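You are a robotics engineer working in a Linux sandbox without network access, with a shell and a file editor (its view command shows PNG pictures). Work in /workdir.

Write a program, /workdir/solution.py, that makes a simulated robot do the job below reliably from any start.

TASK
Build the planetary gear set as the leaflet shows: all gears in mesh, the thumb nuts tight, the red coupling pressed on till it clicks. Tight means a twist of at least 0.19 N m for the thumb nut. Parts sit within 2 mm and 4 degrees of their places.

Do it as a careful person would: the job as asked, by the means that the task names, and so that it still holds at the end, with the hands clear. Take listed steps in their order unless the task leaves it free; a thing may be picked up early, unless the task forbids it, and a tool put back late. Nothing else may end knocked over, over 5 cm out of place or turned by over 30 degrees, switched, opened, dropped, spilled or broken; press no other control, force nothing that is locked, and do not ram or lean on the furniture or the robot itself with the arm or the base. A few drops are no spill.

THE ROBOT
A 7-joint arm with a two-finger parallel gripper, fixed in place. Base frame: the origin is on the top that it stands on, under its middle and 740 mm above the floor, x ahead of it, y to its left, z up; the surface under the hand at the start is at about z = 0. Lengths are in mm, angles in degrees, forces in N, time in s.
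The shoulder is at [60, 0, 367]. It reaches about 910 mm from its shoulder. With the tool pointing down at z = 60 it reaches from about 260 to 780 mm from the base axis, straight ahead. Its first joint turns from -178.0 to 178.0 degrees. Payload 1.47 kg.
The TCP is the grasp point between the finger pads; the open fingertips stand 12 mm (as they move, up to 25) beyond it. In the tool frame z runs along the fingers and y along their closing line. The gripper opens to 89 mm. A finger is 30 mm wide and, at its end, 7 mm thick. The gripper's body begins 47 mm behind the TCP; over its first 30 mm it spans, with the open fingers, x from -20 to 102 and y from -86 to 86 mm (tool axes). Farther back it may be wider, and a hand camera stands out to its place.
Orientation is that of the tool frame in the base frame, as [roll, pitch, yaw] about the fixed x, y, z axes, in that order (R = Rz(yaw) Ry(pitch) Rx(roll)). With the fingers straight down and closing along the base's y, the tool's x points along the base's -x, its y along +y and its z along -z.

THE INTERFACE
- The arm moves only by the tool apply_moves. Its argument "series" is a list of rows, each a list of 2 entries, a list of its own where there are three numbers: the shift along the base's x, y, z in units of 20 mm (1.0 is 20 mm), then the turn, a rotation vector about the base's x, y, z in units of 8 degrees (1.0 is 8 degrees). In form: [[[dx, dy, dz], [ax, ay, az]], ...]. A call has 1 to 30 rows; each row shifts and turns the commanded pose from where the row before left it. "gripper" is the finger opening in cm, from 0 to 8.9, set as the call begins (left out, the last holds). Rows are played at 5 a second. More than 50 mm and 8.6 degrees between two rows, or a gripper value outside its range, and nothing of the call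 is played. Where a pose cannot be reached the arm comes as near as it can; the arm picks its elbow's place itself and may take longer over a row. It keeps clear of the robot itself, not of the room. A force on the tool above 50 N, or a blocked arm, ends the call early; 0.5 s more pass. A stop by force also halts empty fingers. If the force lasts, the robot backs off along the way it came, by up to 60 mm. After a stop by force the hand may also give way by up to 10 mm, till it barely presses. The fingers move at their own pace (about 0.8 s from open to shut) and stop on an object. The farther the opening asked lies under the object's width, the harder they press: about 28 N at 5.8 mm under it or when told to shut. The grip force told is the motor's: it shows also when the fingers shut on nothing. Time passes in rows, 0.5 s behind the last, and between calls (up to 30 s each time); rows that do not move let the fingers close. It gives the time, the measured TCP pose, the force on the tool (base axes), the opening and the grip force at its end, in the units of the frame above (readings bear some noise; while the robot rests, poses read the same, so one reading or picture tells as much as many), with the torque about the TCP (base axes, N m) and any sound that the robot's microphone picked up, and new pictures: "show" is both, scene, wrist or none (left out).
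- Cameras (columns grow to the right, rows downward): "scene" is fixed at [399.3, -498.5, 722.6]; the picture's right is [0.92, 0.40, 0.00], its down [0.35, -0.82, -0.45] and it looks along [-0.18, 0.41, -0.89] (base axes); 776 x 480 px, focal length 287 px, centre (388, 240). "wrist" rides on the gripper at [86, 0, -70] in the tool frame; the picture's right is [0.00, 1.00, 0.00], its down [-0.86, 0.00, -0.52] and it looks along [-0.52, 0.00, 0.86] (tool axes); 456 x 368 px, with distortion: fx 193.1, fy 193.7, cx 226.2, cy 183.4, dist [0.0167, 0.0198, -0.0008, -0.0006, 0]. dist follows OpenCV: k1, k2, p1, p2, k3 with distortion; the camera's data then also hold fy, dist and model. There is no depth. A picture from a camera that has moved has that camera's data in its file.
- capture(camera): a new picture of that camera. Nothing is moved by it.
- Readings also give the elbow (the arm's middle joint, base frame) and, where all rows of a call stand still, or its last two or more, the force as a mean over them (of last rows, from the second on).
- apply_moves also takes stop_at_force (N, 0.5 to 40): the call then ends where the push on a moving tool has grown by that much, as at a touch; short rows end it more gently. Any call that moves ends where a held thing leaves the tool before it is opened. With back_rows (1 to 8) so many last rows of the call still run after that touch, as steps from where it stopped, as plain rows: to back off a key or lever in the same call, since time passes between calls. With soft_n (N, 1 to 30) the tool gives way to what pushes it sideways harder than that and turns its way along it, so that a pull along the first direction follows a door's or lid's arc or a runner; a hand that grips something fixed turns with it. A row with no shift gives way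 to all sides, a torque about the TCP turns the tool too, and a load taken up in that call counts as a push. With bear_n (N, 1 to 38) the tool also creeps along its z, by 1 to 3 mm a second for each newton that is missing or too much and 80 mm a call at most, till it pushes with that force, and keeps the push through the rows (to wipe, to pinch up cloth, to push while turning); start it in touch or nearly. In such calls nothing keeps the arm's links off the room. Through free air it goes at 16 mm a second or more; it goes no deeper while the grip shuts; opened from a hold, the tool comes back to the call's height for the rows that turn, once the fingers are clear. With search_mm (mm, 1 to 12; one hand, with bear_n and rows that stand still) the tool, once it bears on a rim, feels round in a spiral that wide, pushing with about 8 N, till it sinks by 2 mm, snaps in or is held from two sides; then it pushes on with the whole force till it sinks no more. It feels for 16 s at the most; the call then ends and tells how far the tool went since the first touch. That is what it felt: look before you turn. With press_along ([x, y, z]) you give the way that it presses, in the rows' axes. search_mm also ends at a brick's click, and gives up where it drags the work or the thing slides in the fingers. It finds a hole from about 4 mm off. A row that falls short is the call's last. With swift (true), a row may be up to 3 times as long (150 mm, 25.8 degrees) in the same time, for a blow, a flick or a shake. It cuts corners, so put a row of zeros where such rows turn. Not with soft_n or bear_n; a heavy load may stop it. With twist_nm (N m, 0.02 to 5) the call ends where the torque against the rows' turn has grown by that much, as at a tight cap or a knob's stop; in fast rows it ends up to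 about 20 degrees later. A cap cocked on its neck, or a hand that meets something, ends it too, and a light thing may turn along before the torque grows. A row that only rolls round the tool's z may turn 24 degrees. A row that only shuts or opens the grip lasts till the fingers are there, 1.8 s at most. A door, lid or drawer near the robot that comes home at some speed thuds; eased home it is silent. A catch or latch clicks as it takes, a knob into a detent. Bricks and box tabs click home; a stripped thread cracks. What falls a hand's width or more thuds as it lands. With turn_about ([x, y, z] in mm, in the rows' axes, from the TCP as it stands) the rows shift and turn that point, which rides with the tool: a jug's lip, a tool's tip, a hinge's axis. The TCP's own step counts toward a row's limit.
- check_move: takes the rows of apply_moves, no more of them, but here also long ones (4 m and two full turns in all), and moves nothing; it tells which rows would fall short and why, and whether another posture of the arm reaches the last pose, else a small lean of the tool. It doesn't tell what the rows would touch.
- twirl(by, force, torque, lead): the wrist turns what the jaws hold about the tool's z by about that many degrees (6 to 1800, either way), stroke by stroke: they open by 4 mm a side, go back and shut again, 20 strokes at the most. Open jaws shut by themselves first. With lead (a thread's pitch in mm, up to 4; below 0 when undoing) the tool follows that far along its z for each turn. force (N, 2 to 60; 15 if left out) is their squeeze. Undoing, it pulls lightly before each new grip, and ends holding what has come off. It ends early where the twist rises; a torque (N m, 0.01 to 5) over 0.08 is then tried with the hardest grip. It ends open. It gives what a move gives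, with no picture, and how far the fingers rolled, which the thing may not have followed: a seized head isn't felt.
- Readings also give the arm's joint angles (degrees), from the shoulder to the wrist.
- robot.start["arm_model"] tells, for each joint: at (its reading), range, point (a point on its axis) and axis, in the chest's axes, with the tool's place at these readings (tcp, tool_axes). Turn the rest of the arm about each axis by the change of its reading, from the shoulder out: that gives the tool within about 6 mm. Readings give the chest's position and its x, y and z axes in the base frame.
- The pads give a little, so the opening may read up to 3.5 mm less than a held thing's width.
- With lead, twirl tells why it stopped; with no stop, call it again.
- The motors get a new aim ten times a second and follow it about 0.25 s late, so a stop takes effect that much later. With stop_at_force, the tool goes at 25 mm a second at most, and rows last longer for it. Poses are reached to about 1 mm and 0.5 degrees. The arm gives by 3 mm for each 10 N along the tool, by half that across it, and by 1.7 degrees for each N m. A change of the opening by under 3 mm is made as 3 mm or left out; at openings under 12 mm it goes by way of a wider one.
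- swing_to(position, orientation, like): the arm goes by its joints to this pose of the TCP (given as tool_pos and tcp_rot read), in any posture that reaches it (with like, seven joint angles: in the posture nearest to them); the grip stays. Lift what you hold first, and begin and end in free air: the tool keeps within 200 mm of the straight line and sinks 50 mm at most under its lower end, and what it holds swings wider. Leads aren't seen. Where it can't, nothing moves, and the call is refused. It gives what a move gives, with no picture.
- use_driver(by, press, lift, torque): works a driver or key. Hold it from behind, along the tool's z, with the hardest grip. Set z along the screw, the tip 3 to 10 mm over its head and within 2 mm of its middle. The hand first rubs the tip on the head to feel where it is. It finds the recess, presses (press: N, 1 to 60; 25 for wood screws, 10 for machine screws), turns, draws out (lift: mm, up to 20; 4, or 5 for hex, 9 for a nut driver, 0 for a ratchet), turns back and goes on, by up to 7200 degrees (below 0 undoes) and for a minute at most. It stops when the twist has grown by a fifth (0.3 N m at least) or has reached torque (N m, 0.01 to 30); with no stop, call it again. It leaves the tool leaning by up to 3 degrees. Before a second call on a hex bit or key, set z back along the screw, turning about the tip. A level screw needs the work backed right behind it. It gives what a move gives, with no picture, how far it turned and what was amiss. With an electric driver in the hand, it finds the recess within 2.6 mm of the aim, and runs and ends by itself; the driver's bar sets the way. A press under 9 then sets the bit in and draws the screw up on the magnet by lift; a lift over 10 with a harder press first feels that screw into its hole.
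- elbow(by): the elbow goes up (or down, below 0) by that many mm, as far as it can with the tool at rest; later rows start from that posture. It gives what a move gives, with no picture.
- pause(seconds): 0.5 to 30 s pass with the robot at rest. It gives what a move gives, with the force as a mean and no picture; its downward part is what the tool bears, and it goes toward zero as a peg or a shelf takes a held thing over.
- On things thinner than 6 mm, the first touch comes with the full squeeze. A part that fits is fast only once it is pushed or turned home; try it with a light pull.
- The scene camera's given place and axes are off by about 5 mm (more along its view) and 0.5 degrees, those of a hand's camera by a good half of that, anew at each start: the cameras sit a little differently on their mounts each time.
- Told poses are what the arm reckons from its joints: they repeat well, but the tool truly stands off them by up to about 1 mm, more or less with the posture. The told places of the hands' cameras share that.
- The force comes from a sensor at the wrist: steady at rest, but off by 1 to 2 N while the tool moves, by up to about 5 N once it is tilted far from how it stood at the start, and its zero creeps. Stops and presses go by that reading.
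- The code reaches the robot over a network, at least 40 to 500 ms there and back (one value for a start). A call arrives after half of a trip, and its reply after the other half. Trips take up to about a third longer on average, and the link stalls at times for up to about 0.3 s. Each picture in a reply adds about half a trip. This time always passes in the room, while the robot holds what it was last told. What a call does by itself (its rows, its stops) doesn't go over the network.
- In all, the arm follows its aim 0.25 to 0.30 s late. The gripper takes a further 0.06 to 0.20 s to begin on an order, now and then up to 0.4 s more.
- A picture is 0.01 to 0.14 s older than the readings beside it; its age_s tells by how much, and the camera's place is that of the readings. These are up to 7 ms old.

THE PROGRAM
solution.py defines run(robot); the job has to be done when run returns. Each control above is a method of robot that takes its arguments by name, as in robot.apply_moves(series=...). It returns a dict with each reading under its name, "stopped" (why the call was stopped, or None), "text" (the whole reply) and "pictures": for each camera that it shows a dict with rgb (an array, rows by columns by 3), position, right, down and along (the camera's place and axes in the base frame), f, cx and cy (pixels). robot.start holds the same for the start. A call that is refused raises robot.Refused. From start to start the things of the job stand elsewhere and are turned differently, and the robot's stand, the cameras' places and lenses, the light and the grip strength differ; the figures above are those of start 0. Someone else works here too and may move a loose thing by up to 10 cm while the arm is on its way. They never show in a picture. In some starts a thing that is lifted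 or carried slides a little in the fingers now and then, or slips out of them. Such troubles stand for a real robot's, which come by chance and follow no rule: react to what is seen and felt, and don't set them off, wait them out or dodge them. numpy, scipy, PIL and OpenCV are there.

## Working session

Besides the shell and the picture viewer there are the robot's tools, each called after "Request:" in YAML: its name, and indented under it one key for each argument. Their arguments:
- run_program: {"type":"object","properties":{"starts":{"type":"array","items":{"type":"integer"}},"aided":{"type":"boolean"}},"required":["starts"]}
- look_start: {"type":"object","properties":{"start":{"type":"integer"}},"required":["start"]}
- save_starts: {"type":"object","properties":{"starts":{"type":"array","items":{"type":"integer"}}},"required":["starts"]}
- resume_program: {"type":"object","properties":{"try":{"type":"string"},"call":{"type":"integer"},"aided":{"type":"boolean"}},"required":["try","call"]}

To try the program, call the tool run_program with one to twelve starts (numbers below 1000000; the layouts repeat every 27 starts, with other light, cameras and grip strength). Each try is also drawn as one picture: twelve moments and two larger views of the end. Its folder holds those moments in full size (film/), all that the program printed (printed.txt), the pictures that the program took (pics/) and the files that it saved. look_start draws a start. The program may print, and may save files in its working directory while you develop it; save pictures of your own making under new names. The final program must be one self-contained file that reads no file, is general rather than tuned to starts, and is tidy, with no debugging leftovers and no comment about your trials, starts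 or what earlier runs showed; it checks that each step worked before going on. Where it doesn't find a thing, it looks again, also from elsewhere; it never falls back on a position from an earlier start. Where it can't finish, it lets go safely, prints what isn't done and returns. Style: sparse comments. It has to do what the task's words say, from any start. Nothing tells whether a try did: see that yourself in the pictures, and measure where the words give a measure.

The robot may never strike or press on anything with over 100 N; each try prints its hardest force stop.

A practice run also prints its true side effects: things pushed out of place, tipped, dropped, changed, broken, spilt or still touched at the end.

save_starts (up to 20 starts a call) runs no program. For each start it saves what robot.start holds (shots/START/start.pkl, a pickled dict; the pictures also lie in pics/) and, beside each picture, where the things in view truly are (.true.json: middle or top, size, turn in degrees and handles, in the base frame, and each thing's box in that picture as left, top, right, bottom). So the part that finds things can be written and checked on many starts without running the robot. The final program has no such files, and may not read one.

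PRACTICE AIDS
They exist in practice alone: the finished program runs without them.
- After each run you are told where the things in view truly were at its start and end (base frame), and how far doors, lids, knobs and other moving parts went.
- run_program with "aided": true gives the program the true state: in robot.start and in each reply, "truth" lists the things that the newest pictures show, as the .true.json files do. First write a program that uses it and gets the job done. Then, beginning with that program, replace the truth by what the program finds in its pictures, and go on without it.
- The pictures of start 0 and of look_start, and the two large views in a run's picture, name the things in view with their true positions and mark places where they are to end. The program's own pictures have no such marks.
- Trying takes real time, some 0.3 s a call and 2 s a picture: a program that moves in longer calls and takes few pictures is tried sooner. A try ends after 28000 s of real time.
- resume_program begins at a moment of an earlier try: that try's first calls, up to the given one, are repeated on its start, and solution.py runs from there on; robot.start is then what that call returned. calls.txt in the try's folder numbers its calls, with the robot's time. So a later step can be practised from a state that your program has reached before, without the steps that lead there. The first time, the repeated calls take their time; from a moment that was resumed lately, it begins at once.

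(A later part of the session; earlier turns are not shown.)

```bash
cd /workdir && ls && wc -l src/*.py && cat dev/build.sh
```

```text
dev
pics
runs
shots
solution.py
src
src_v1
src_v2
src_v3
src_v4
start0
   304 src/a_geom.py
   508 src/b_vision.py
   147 src/c_arm.py
   470 src/d_plan.py
   646 src/e_job.py
  2075 total
#!/bin/bash
# dev/build.sh [final]
cd /workdir; cat src/a_geom.py src/b_vision.py src/c_arm.py src/d_plan.py src/e_job.py > solution.py
[ "$1" = final ] || cat dev/rec.py dev/aid.py >> solution.py
python3 -c "import solution"
```

```bash
cd /workdir && cat src/a_geom.py && cat dev/aid.py && cat dev/inject.py
```

```text
"""Builds the planetary gear set in the leaflet's order. Units: mm, degrees, N."""
from dataclasses import dataclass, field
from functools import cache, cached_property
from itertools import product

import cv2
import numpy as np
from scipy.spatial.transform import Rotation

RANDOM = np.random.default_rng(0)
EYE3 = np.eye(3)
UP = EYE3[2]


class Trouble(Exception):
    """A step did not work out."""


class Slip(Trouble):
    """A part has left the fingers."""


# ---------------------------------------------------------------- geometry

def turn(vector):
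    return Rotation.from_rotvec(np.radians(vector)).as_matrix()


def turn_between(a, b):
    return np.degrees(Rotation.from_matrix(b @ a.T).as_rotvec())


def spin(angle):
    return turn([0, 0, angle])


def wrap(angle, period=360.0):
    return (angle + period / 2) % period - period / 2


def bearing(v):
    return float(np.degrees(np.arctan2(v[1], v[0])))


def polar(radius, angle, z=0.0):
    a = np.radians(angle)
    return np.stack(np.broadcast_arrays(radius * np.cos(a), radius * np.sin(a), z), -1)


def unit(v):
    return v / (np.linalg.norm(v, axis=-1, keepdims=True) + 1e-12)


def level_gap(a, b):
    return np.linalg.norm((np.asarray(a) - b)[..., :2], axis=-1)


def ramp(x, zero, one):
    return np.clip((x - zero) / (one - zero), 0, 1).astype(np.float32)


def grid(*axes):
    return np.stack(np.meshgrid(*axes, indexing="ij"), -1).reshape(-1, len(axes)).astype(float)


def disc(radius, step):
    ticks = np.arange(-(radius // step), radius // step + 1) * step
    points = grid(ticks, ticks, [0])
    return points[np.linalg.norm(points, axis=1) <= radius + 1e-6]


def tilting(axis):
    """The shortest turn from upright to an axis."""
    return spin(bearing(axis)) @ turn([0, np.degrees(np.arccos(np.clip(axis[2], -1, 1))), 0]) @ spin(-bearing(axis))


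def spread(rows, count):
    return rows[np.linspace(0, len(rows) - 1, count).astype(int)]


@dataclass
class Pose:
    p: np.ndarray
    R: np.ndarray = field(default_factory=lambda: EYE3)

    def __call__(self, points):
        return np.asarray(points, float) @ self.R.T + self.p

    def __matmul__(self, other):
        return Pose(self(other.p), self.R @ other.R)

    def inverse(self):
        return Pose(-self.p @ self.R, self.R.T)

    def moved(self, shift=0.0, rotation=(0, 0, 0)):
        return Pose(self.p + shift, turn(rotation) @ self.R)

    @property
    def axis(self):
        return self.R[:, 2]

    @property
    def yaw(self):
        return bearing(self.R[:, 1]) - 90

    @property
    def lean(self):
        return float(np.degrees(np.arccos(np.clip(self.R[2, 2], -1, 1))))


# ---------------------------------------------------------------- the parts

STEEL, DARK, GOLD, BRONZE, RED, BLUE, BENCH = range(7)
FLOOR_Z, SEAT_Z, POST_Z, STUD_Z = 14.0, 21.5, 47.0, 65.0
PIN_SPOTS = polar(33.75, np.array([90.0, 210.0, 330.0]))
POST_SPOTS = polar(36.0, np.array([30.0, 150.0, 270.0]))
TEETH = {"ring": 42, "planet": 15, "sun": 12}


def circle(radius, z, at=(0, 0, 0)):
    """Edge samples: rows of point and tangent."""
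    angles = np.linspace(0, 360, int(np.clip(radius * 3, 20, 72)), endpoint=False)
    return np.hstack([polar(radius, angles, z) + at, polar(1.0, angles + 90)])


def flanks(count, z, profile):
    """Edge samples on tooth flanks; the profile lists radius and half width."""
    profile = np.array(profile, float)
    one = np.c_[(profile[1:] + profile[:-1]) / 2, np.full(len(profile) - 1, z),
                unit(np.diff(profile, axis=0)), np.zeros(len(profile) - 1)]
    tooth = np.vstack([one, one * [1, -1, 1, 1, -1, 1]]).reshape(-1, 3)
    return np.vstack([(tooth @ spin(360 * k / count).T).reshape(-1, 6) for k in range(count)])


def rectangle(x, y, z, corner):
    """Edge samples on a rectangle, from its half sizes."""
    sides = [np.array([[a, along, z, 0, 1, 0] for along in np.linspace(corner - b, b - corner, b // 5)])
             for a, b in ((x, y), (y, x)) * 2]
    return np.vstack([(side.reshape(-1, 3) @ spin(90 * k).T).reshape(-1, 6) for k, side in enumerate(sides)])


class Shape:
    """Upright cylinders (x, y, radius, bottom, top, bore, colour, smooth), sharp edges,
    edges that show only from below, and other shapes that stand in front."""

    def __init__(self, solids, edges, under=(), screens=()):
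        self.solids = np.array(solids, float).reshape(-1, 8)
        self.edges, self.under, self.screens = np.vstack(edges), under, screens
        self.radius = float((np.hypot(*self.solids[:, :2].T) + self.solids[:, 2]).max())
        self.height = float(self.solids[:, 4].max())

    def plus(self, other, pose):
        solids = other.solids.copy()
        solids[:, :2] = pose(solids[:, :3] * [1, 1, 0])[:, :2]
        solids[:, 3:5] += pose.p[2]
        edges = np.hstack([pose(other.edges[:, :3]), other.edges[:, 3:] @ pose.R.T])
        return Shape(np.vstack([self.solids, solids]), [self.edges, edges])

    def behind(self, other, pose):
        """This shape, partly hidden by another whose own edges do not count."""
        return Shape(self.solids, [self.edges], self.under, [*self.screens, (other, pose)])

    def cast(self, eye, rays):
        """First hit of each ray: how far along it, which solid, and the normal there."""
        x, y, radius, bottom, top, bore = self.solids.T[:6, :, None]
        ox, oy = eye[0] - x, eye[1] - y
        dx, dy, dz = rays.T
        dz = np.where(abs(dz) < 1e-9, 1e-9, dz)
        a, b = dx * dx + dy * dy + 1e-12, ox * dx + oy * dy

        def crossing(r):
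            square_root = np.sqrt(np.maximum(b * b - a * (ox * ox + oy * oy - r * r), 0))
            return (-b - square_root) / a, (-b + square_root) / a

        (near, far), (bore_near, bore_far) = crossing(radius), crossing(bore)
        low, high = (bottom - eye[2]) / dz, (top - eye[2]) / dz
        cap = np.minimum(low, high)
        enter, leave = np.maximum(near, cap), np.minimum(far, np.maximum(low, high))
        inside = (bore_near < enter) & (enter < bore_far)
        enter = np.where(inside, bore_far, enter)
        enter = np.where(enter < leave, enter, np.inf)
        which, each = enter.argmin(0), np.arange(len(rays))
        depth = enter[which, each]
        t = np.where(np.isfinite(depth), depth, 0)
        normal = unit(np.c_[ox[which, 0] + t * dx, oy[which, 0] + t * dy, 0 * t])
        on_cap = depth == cap[which, each]
        normal[on_cap] = -np.sign(dz[on_cap, None]) * UP
        normal[inside[which, each]] = 0
        return depth, which, normal

    def outline(self, eye):
        """The edges and flank contours that an eye (in the shape's frame) sees."""
        rows = [self.edges] + [edges for edges in self.under if eye[2] < edges[0, 2]]
        for x, y, radius, bottom, top, _, _, smooth in self.solids:
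            away = eye[:2] - (x, y)
            if smooth and np.hypot(*away) > 1.5 * radius:
                half = np.degrees(np.arccos(radius / np.hypot(*away)))
                steep = np.hypot(*away) / np.linalg.norm([*away, eye[2] - top])
                heights = np.linspace(bottom, top, int((top - bottom) * steep / 1.5) + 2)[1:-1]
                for side in (-half, half):
                    points = polar(radius, bearing(away) + side, heights) + (x, y, 0)
                    rows.append(np.hstack([points, np.tile(UP, (len(points), 1))]))
        rows = np.vstack(rows)
        rays = rows[:, :3] - eye
        depths = [self.cast(eye, rays)[0]]
        depths += [other.cast(pose.inverse()(eye), rays @ pose.R)[0] for other, pose in self.screens]
        return rows[np.min(depths, 0) > 1 - 0.8 / np.linalg.norm(rays, axis=1)]

    @cached_property
    def skin(self):
        """Points spread over the surface."""
        points = [self.edges[:, :3]]
        for x, y, radius, bottom, top, bore in self.solids[:, :6]:
            inner = bore if bore > 20 else 0
            rounds = [(radius, z) for z in np.linspace(bottom, top, int((top - bottom) / 4) + 2)]
            rounds += [(r, z) for r in np.arange(inner, radius, 6) for z in (bottom, top)]
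            points += [polar(r, np.linspace(0, 360, int(np.clip(r * 3, 1, 90)), endpoint=False), z) + (x, y, 0)
                       for r, z in rounds]
        return np.vstack(points)


def turned(steps, bore=0.0, edges=(), under=()):
    """A round part from its steps (radius, bottom, top, colour, smooth)."""
    rims = [circle(r, z) for r, bottom, top, _, smooth in steps if smooth for z in (bottom, top)]
    return Shape([(0, 0, r, bottom, top, bore, colour, smooth)
                  for r, bottom, top, colour, smooth in steps], rims + list(edges), under)


PLANET_TOOTH = [(16.2, 1.9), (18.6, 1.6), (21, 0.5)]
SUN_TOOTH = [(12.4, 1.9), (14.8, 1.7), (17.2, 0.5)]
SHAPES = {
    "ring": turned([(64.8, 0, 14, DARK, 1)], 55.5, [flanks(42, 14, [(51, 3.0), (55, 0.9)])]),
    "bush": turned([(8.9, 0, 7.5, BRONZE, 1), (12, 7.5, 14.4, BRONZE, 1)], 6, [circle(4.6, 13.5)], [circle(4.6, 0)]),
    "pin": turned([(4.6, 0, 9, STEEL, 0), (10, 9, 16.2, STEEL, 1), (6, 16.2, 48, STEEL, 1),
                   (4.4, 48, 50, STEEL, 0)], 0, [circle(4.2, 50)]),
    "planet": turned([(17.5, 0, 14, STEEL, 0), (11, 14, 24.6, STEEL, 1)], 7,
                     [circle(6, 23.8), flanks(15, 14, PLANET_TOOTH)], [circle(6, 0), flanks(15, 0, PLANET_TOOTH)]),
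    "sun": turned([(4.5, 0, 10, STEEL, 0), (14.5, 10, 24, DARK, 0), (6, 24, 67.5, STEEL, 1),
                   (4.6, 67.5, 69, STEEL, 0)], 0, [flanks(12, 24, SUN_TOOTH)], [flanks(12, 10, SUN_TOOTH)]),
    "cover": turned([(45.6, 0, 6, BLUE, 1), (15, 6, 17.6, BLUE, 1)], 7,
                    [circle(6.1, 16.8)] + [circle(6.4, 6, at) for at in PIN_SPOTS]
                    + [circle(3.5, 6, at) for at in POST_SPOTS]),
    "nut": turned([(7, 0, 13, GOLD, 1), (12.4, 13, 23.4, GOLD, 1)], 4, [circle(2.6, 22.5)], [circle(2.8, 0)]),
    "coupling": turned([(14, 0, 19.6, RED, 1), (11, 19.6, 25.5, RED, 0)]),
    "carrier": Shape(
        [(0, 0, 72, 0, FLOOR_Z, 0, DARK, 0), (0, 0, 70, FLOOR_Z, SEAT_Z, 57, DARK, 0),
         (0, 0, 70, SEAT_Z, 25.5, 66.5, DARK, 0)]
        + [(*at[:2], 7.9, FLOOR_Z, POST_Z, 0, DARK, 1) for at in POST_SPOTS]
        + [(*at[:2], 3, POST_Z, STUD_Z, 0, STEEL, 0) for at in POST_SPOTS],
        [rectangle(72, 72, FLOOR_Z, 14), circle(9.05, FLOOR_Z), circle(57, SEAT_Z)]
        + [circle(4.87, FLOOR_Z, at) for at in PIN_SPOTS]
        + [circle(7.7, POST_Z, at) for at in POST_SPOTS]),
    "rack": Shape([(x, 0, 19.5, 0, 14, 0, STEEL, 0) for x in range(-75, 76, 15)], [rectangle(95, 20, 14, 1)]),
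}
COUNTS = {"ring": 1, "bush": 1, "pin": 3, "planet": 3, "sun": 1, "cover": 1, "nut": 3, "coupling": 1}
# The turn after which a part looks the same.
PERIODS = {"ring": 360 / 42, "planet": 24.0, "sun": 30.0, "cover": 120.0, "carrier": 360.0}
# How a part can rest on the bench: the lean of its axis and the height of its foot's middle.
RESTS = {"ring": [(0, 0)], "cover": [(0, 0)], "bush": [(0, 0), (180, 15), (90, 12), (70, 8.5)],
         "pin": [(0, 0), (97, 11.5)], "planet": [(0, 0), (180, 25), (90, 21), (130, 24)],
         "sun": [(0, 0), (0, 5), (104, 22.3)], "nut": [(0, 0), (180, 24), (90, 12.5), (68, 6.5)],
         "coupling": [(0, 0), (180, 26), (90, 14)]}


@dataclass(eq=False)
class Thing:
    kind: str
    pose: Pose
    score: float = 0.0
    stray: bool = False

    @property
    def shape(self):
        return SHAPES[self.kind]

    @property
    def middle(self):
        return self.pose([0, 0, min(self.shape.height / 2, 25)])

    @property
    def upright(self):
        return self.pose.lean < 30

    @property
    def lying(self):
        return 30 <= self.pose.lean < 160

    @property
    def skin(self):
        return self.pose(self.shape.skin)

    def gaps(self, points):
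        """The distances of points from the cylinder around the part."""
        local, half = self.pose.inverse()(points), self.shape.height / 2
        beside = np.hypot(*local[:, :2].T) - np.hypot(*self.shape.skin[:, :2].T).max()
        return np.hypot(np.maximum(beside, 0), np.maximum(abs(local[:, 2] - half) - half, 0))

    def settled(self):
        """The part after it has tipped over its lowest point into the nearest rest."""
        lean, foot = min(RESTS[self.kind], key=lambda rest: abs(rest[0] - self.pose.lean))
        pivot = self.skin[self.skin[:, 2].argmin()]
        tipping = turn(polar(lean - self.pose.lean, bearing(self.pose.axis) + 90))
        pose = Pose(pivot, tipping) @ self.pose.moved(-pivot)
        return Thing(self.kind, Pose(pose.p * (1, 1, 0) + UP * foot, pose.R), 1.2)

import traceback, base64, zlib
NOTES=[]; STATES=[]; STATE=None; HUNTS=[]; MOUNT=[None]; DROPS={}; DROP_R=80; LIMIT=1e9; EXTRA=False
_run=run
def run(robot):
    rec=Rec(robot)
    def note(*a): NOTES.append(f"{len(rec.log)-1} t{rec.log[-1][2].get('clock',0):.0f} "+' '.join(str(np.round(x,2)) if isinstance(x,(float,np.floating,np.ndarray)) else str(x) for x in a))
    def truth():
        for m,k,d in rec.log[::-1]:
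            if d.get('truth'): return d['truth']
        return []
    def err(kind,pose):
        c=pose([0,0,SHAPES[kind].height/2]); T=[t for t in truth() if NM.get(t['name'])==kind]
        if not T: return 'notruth'
        t=min(T,key=lambda t:np.linalg.norm(c-t['centre']))
        return f"err{np.round(c-t['centre'],1)} lean {pose.lean:.1f}/{t['tilt']}"+(f" dyaw {wrap(pose.yaw-t['yaw'],PERIODS[kind]):.1f}" if kind in PERIODS else '')
    def wrapm(cls,name,after):
        old=getattr(cls,name)
        def f(self,*a,**k):
            r=old(self,*a,**k); after(self,r,*a,**k); return r
        setattr(cls,name,f)
    G=globals(); last=[0]
    es=G['edge_scores']
    def es2(*a,**k):
        r=es(*a,**k); last[0]=float(r.max()); return r
    G['edge_scores']=es2
    ap=G['appraise']
    def ap2(views,thing,reach):
        r=ap(views,thing,reach)
        if reach==6: note('sight',thing.kind,r.score,'edge',last[0],'moved',r.pose.p-thing.pose.p,err(r.kind,r.pose))
        return r
    G['appraise']=ap2
    if not hasattr(Job,'_w'):
        Job._w=1
        wrapm(Job,'place_carrier',lambda j,r,t:note('place_carrier',r,last[0],err('carrier',j.site.carrier)))
        wrapm(Job,'calibrate',lambda j,r:note('calib',j.arm.mount,last[0],err('carrier',j.site.carrier)))
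        wrapm(Job,'survey',lambda j,r,*a:note('survey',len(j.site.loose),'; '.join(f'{t.kind} {t.score:.2f} {t.pose.p.round()} {t.pose.lean:.0f}' for t in j.site.loose)))
        wrapm(Job,'track',lambda j,r,v:note('track',r,j.site.carrier.p,j.site.carrier.yaw))
        wrapm(Job,'match',lambda j,r,v,p:note(' match',p.kind,r.score,err(p.kind,j.site.carrier@r.pose)))
        wrapm(Job,'watch_hold',lambda j,r,v:note('hold',j.held.kind,j.held.score,j.held.pose.p,err(j.held.kind,v.tool@j.held.pose)))
        wrapm(Job,'grasp',lambda j,_,t,r:note('GRASP',t.kind,t.pose.p,'tilt',180-r.tool.lean,'cost',r.cost,'op',j.arm.opening,'gf',j.arm.reply['grip_force'],'off',j.arm.pose.p-r.tool.p,'q',j.arm.joints.round()))
        wrapm(Job,'feel',lambda j,r,g,*a:note(' feel left',r,'side',(j.arm.pose.p-g.p)[:2],'F',j.arm.force,bool(j.arm.stopped)))
        wrapm(Job,'insert',lambda j,r,k,i,a:note('INSERT',k,i,r,'foot',j.site.carrier.inverse()((j.arm.pose@j.held.pose).p)-j.site.seat(k,i).p*(1,1,0),'q',j.arm.joints.round()))
        wrapm(Job,'set_down',lambda j,r,*a:note('SETDOWN',j.site.loose[-1].pose.lean,j.site.loose[-1].pose.p))
        wrapm(Hunt,'best',lambda h,r:note('HUNT',h.kind,len(h.views),r.score,r.pose(h.middle),err(r.kind,r.pose)) or HUNTS.append(dict(call=len(rec.log)-1,n=len(h.views),kind=h.kind,spot=h.spot,known=[(t.kind,t.pose.p,t.pose.R) for t in h.known],mount=MOUNT[0])))
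        wrapm(Job,'calibrate',lambda j,r:MOUNT.__setitem__(0,j.arm.mount))
        oldins=Job.insert; dropped=set(); rng=np.random.default_rng(int(abs(robot.start['pictures']['scene']['position'][0])*1000))
        car=[t for t in robot.start.get('truth') or [] if t['name']=='planet carrier']
        first=[s for (x,y),s in DROPS.items() if car and np.hypot(car[0]['centre'][0]-x,car[0]['centre'][1]-y)<3]
        def insert(j,k,i,a):
            if first and STEPS.index((k,i))>=first[0] and (k,i) not in dropped:
                dropped.add((k,i)); seat=j.letting_go(k,i); spot=j.site.carrier.p+polar(rng.uniform(5,DROP_R),rng.uniform(0,360),max(74,j.site.assembly().height+9))
                j.travel(Pose(spot,spun(seat,[a])[0].R)@j.held.pose.inverse())
                j.arm.move(j.arm.pose.moved(polar(20,rng.uniform(0,360),2)),8,gripper=(j.arm.opening+5)/10); j.arm.move(j.arm.pose.moved(UP*45)); j.arm.grip(0); note('DROP',k,j.site.carrier.inverse()(spot)); j.arm.pose=j.arm.pose.moved(-UP*45)
                try: j.check_motion()
                finally: j.arm.pose=j.arm.pose.moved(UP*45)
            return oldins(j,k,i,a)
        Job.insert=insert
        oldstep=Job.step
        def step(j,k,i):
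            if j.arm.reply['clock']>LIMIT: raise Trouble('time limit of this test')
            oldstep(j,k,i)
        Job.step=step
        oldwring=Job.wring
        def wring(j,rest,last):
            n=len(rec.log); m0=j.arm.moment[2]; r=oldwring(j,rest,last)
            if EXTRA and len(j.site.built)==10 and r>TIGHTEN:
                for _ in range(8): j.arm.roll(-3)
            note('wring',r,'rest',rest,m0,[(round(d['tcp_rot'][2],1),d['moment'][2]) for m,k,d in rec.log[n:]],'F',j.arm.force); return r
        Job.wring=wring
        wrapm(Job,'tighten',lambda j,r,s:note('TIGHTENED',r))
        wrapm(Job,'press_coupling',lambda j,r:note('PRESSED',r,j.arm.heard))
        def oncall(a,r,name,**k):
            if name!='apply_moves' or 'bear_n' in k: note('  call',name,{x:y for x,y in k.items() if x not in('series','like','position','orientation')},a.pose.p,'|',a.stopped,'|',[l for l in a.reply['text'].split('\n') if l.split(':')[0] not in KNOWN])
            elif a.stopped and 'as much as was asked' not in a.stopped or np.linalg.norm(a.force)>12: note('  STOP',a.pose.p,a.force,(a.stopped or '')[:90])
            if a.reply.get('heard'): note('  HEARD',a.reply['heard'])
        wrapm(Arm,'call',oncall)
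        oldrec=Job.recover
        def recov(j): note('RECOVER',traceback.format_exc().strip().split('\n')[-1]); oldrec(j)
        Job.recover=recov
        oldfit=Job.fit
        def fit(j,k,i):
            P=lambda t:(t.kind,t.pose.p,t.pose.R,t.score)
            STATES.append(dict(call=len(rec.log)-1,kind=k,index=i,mount=j.arm.mount,carrier=(j.site.carrier.p,j.site.carrier.R),built=[P(t) for t in j.site.built],loose=[P(t) for t in j.site.loose],surveyed=j.surveyed,margins=zlib.compress(np.clip(j.site.margins,-120,120).astype(np.int8).tobytes()),start={k:v for k,v in j.start.items() if k not in('pictures','truth')}))
            note('==== fit',k,i); return oldfit(j,k,i)
        Job.fit=fit
    if STATE:
        st=pickle.loads(base64.b64decode(STATE)); now=rec.start; rec.start=st['start']
        def build(j):
            j.arm.note(now); j.arm.mount=st['mount']; j.site.carrier=Pose(*st['carrier']); T=lambda t:Thing(t[0],Pose(t[1],t[2]),t[3])
            j.site.built=[T(t) for t in st['built']]; j.site.loose=[T(t) for t in st['loose']]; j.surveyed=st['surveyed']
            j.site.margins=np.frombuffer(zlib.decompress(st['margins']),np.int8).reshape(j.site.margins.shape).astype(np.float32)
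            for k,i in STEPS[len(j.site.built):st.get('upto')]: j.step(k,i)
        Job.build=build
    try: _run(rec)
    except Exception: print(traceback.format_exc()[-700:]); note(traceback.format_exc())
    finally:
        rec.save(); open('notes.txt','w').write('\n'.join(NOTES)); pickle.dump(STATES,open('states.pkl','wb')); pickle.dump(HUNTS,open('hunts.pkl','wb'))
KNOWN='stopped text clock tool_pos tcp_rot wrist_force moment opening grip_force elbow pictures truth'.split()+['joint angles','chest position','chest axes','mean force','stops so far','joints allow a turn about the tool\'s z of']

DROPS.update({(503.0, -112.0): 0, (434.0, 80.0): 1, (502.0, -48.0): 2, (448.0, -60.0): 2, (295.0, -440.0): 4, (476.0, 94.0): 5, (504.0, -133.0): 5, (541.0, -5.0): 7, (481.0, 55.0): 8, (500.0, 35.0): 8, (499.0, 79.0): 9, (528.0, 178.0): 10}); LIMIT=1150
```

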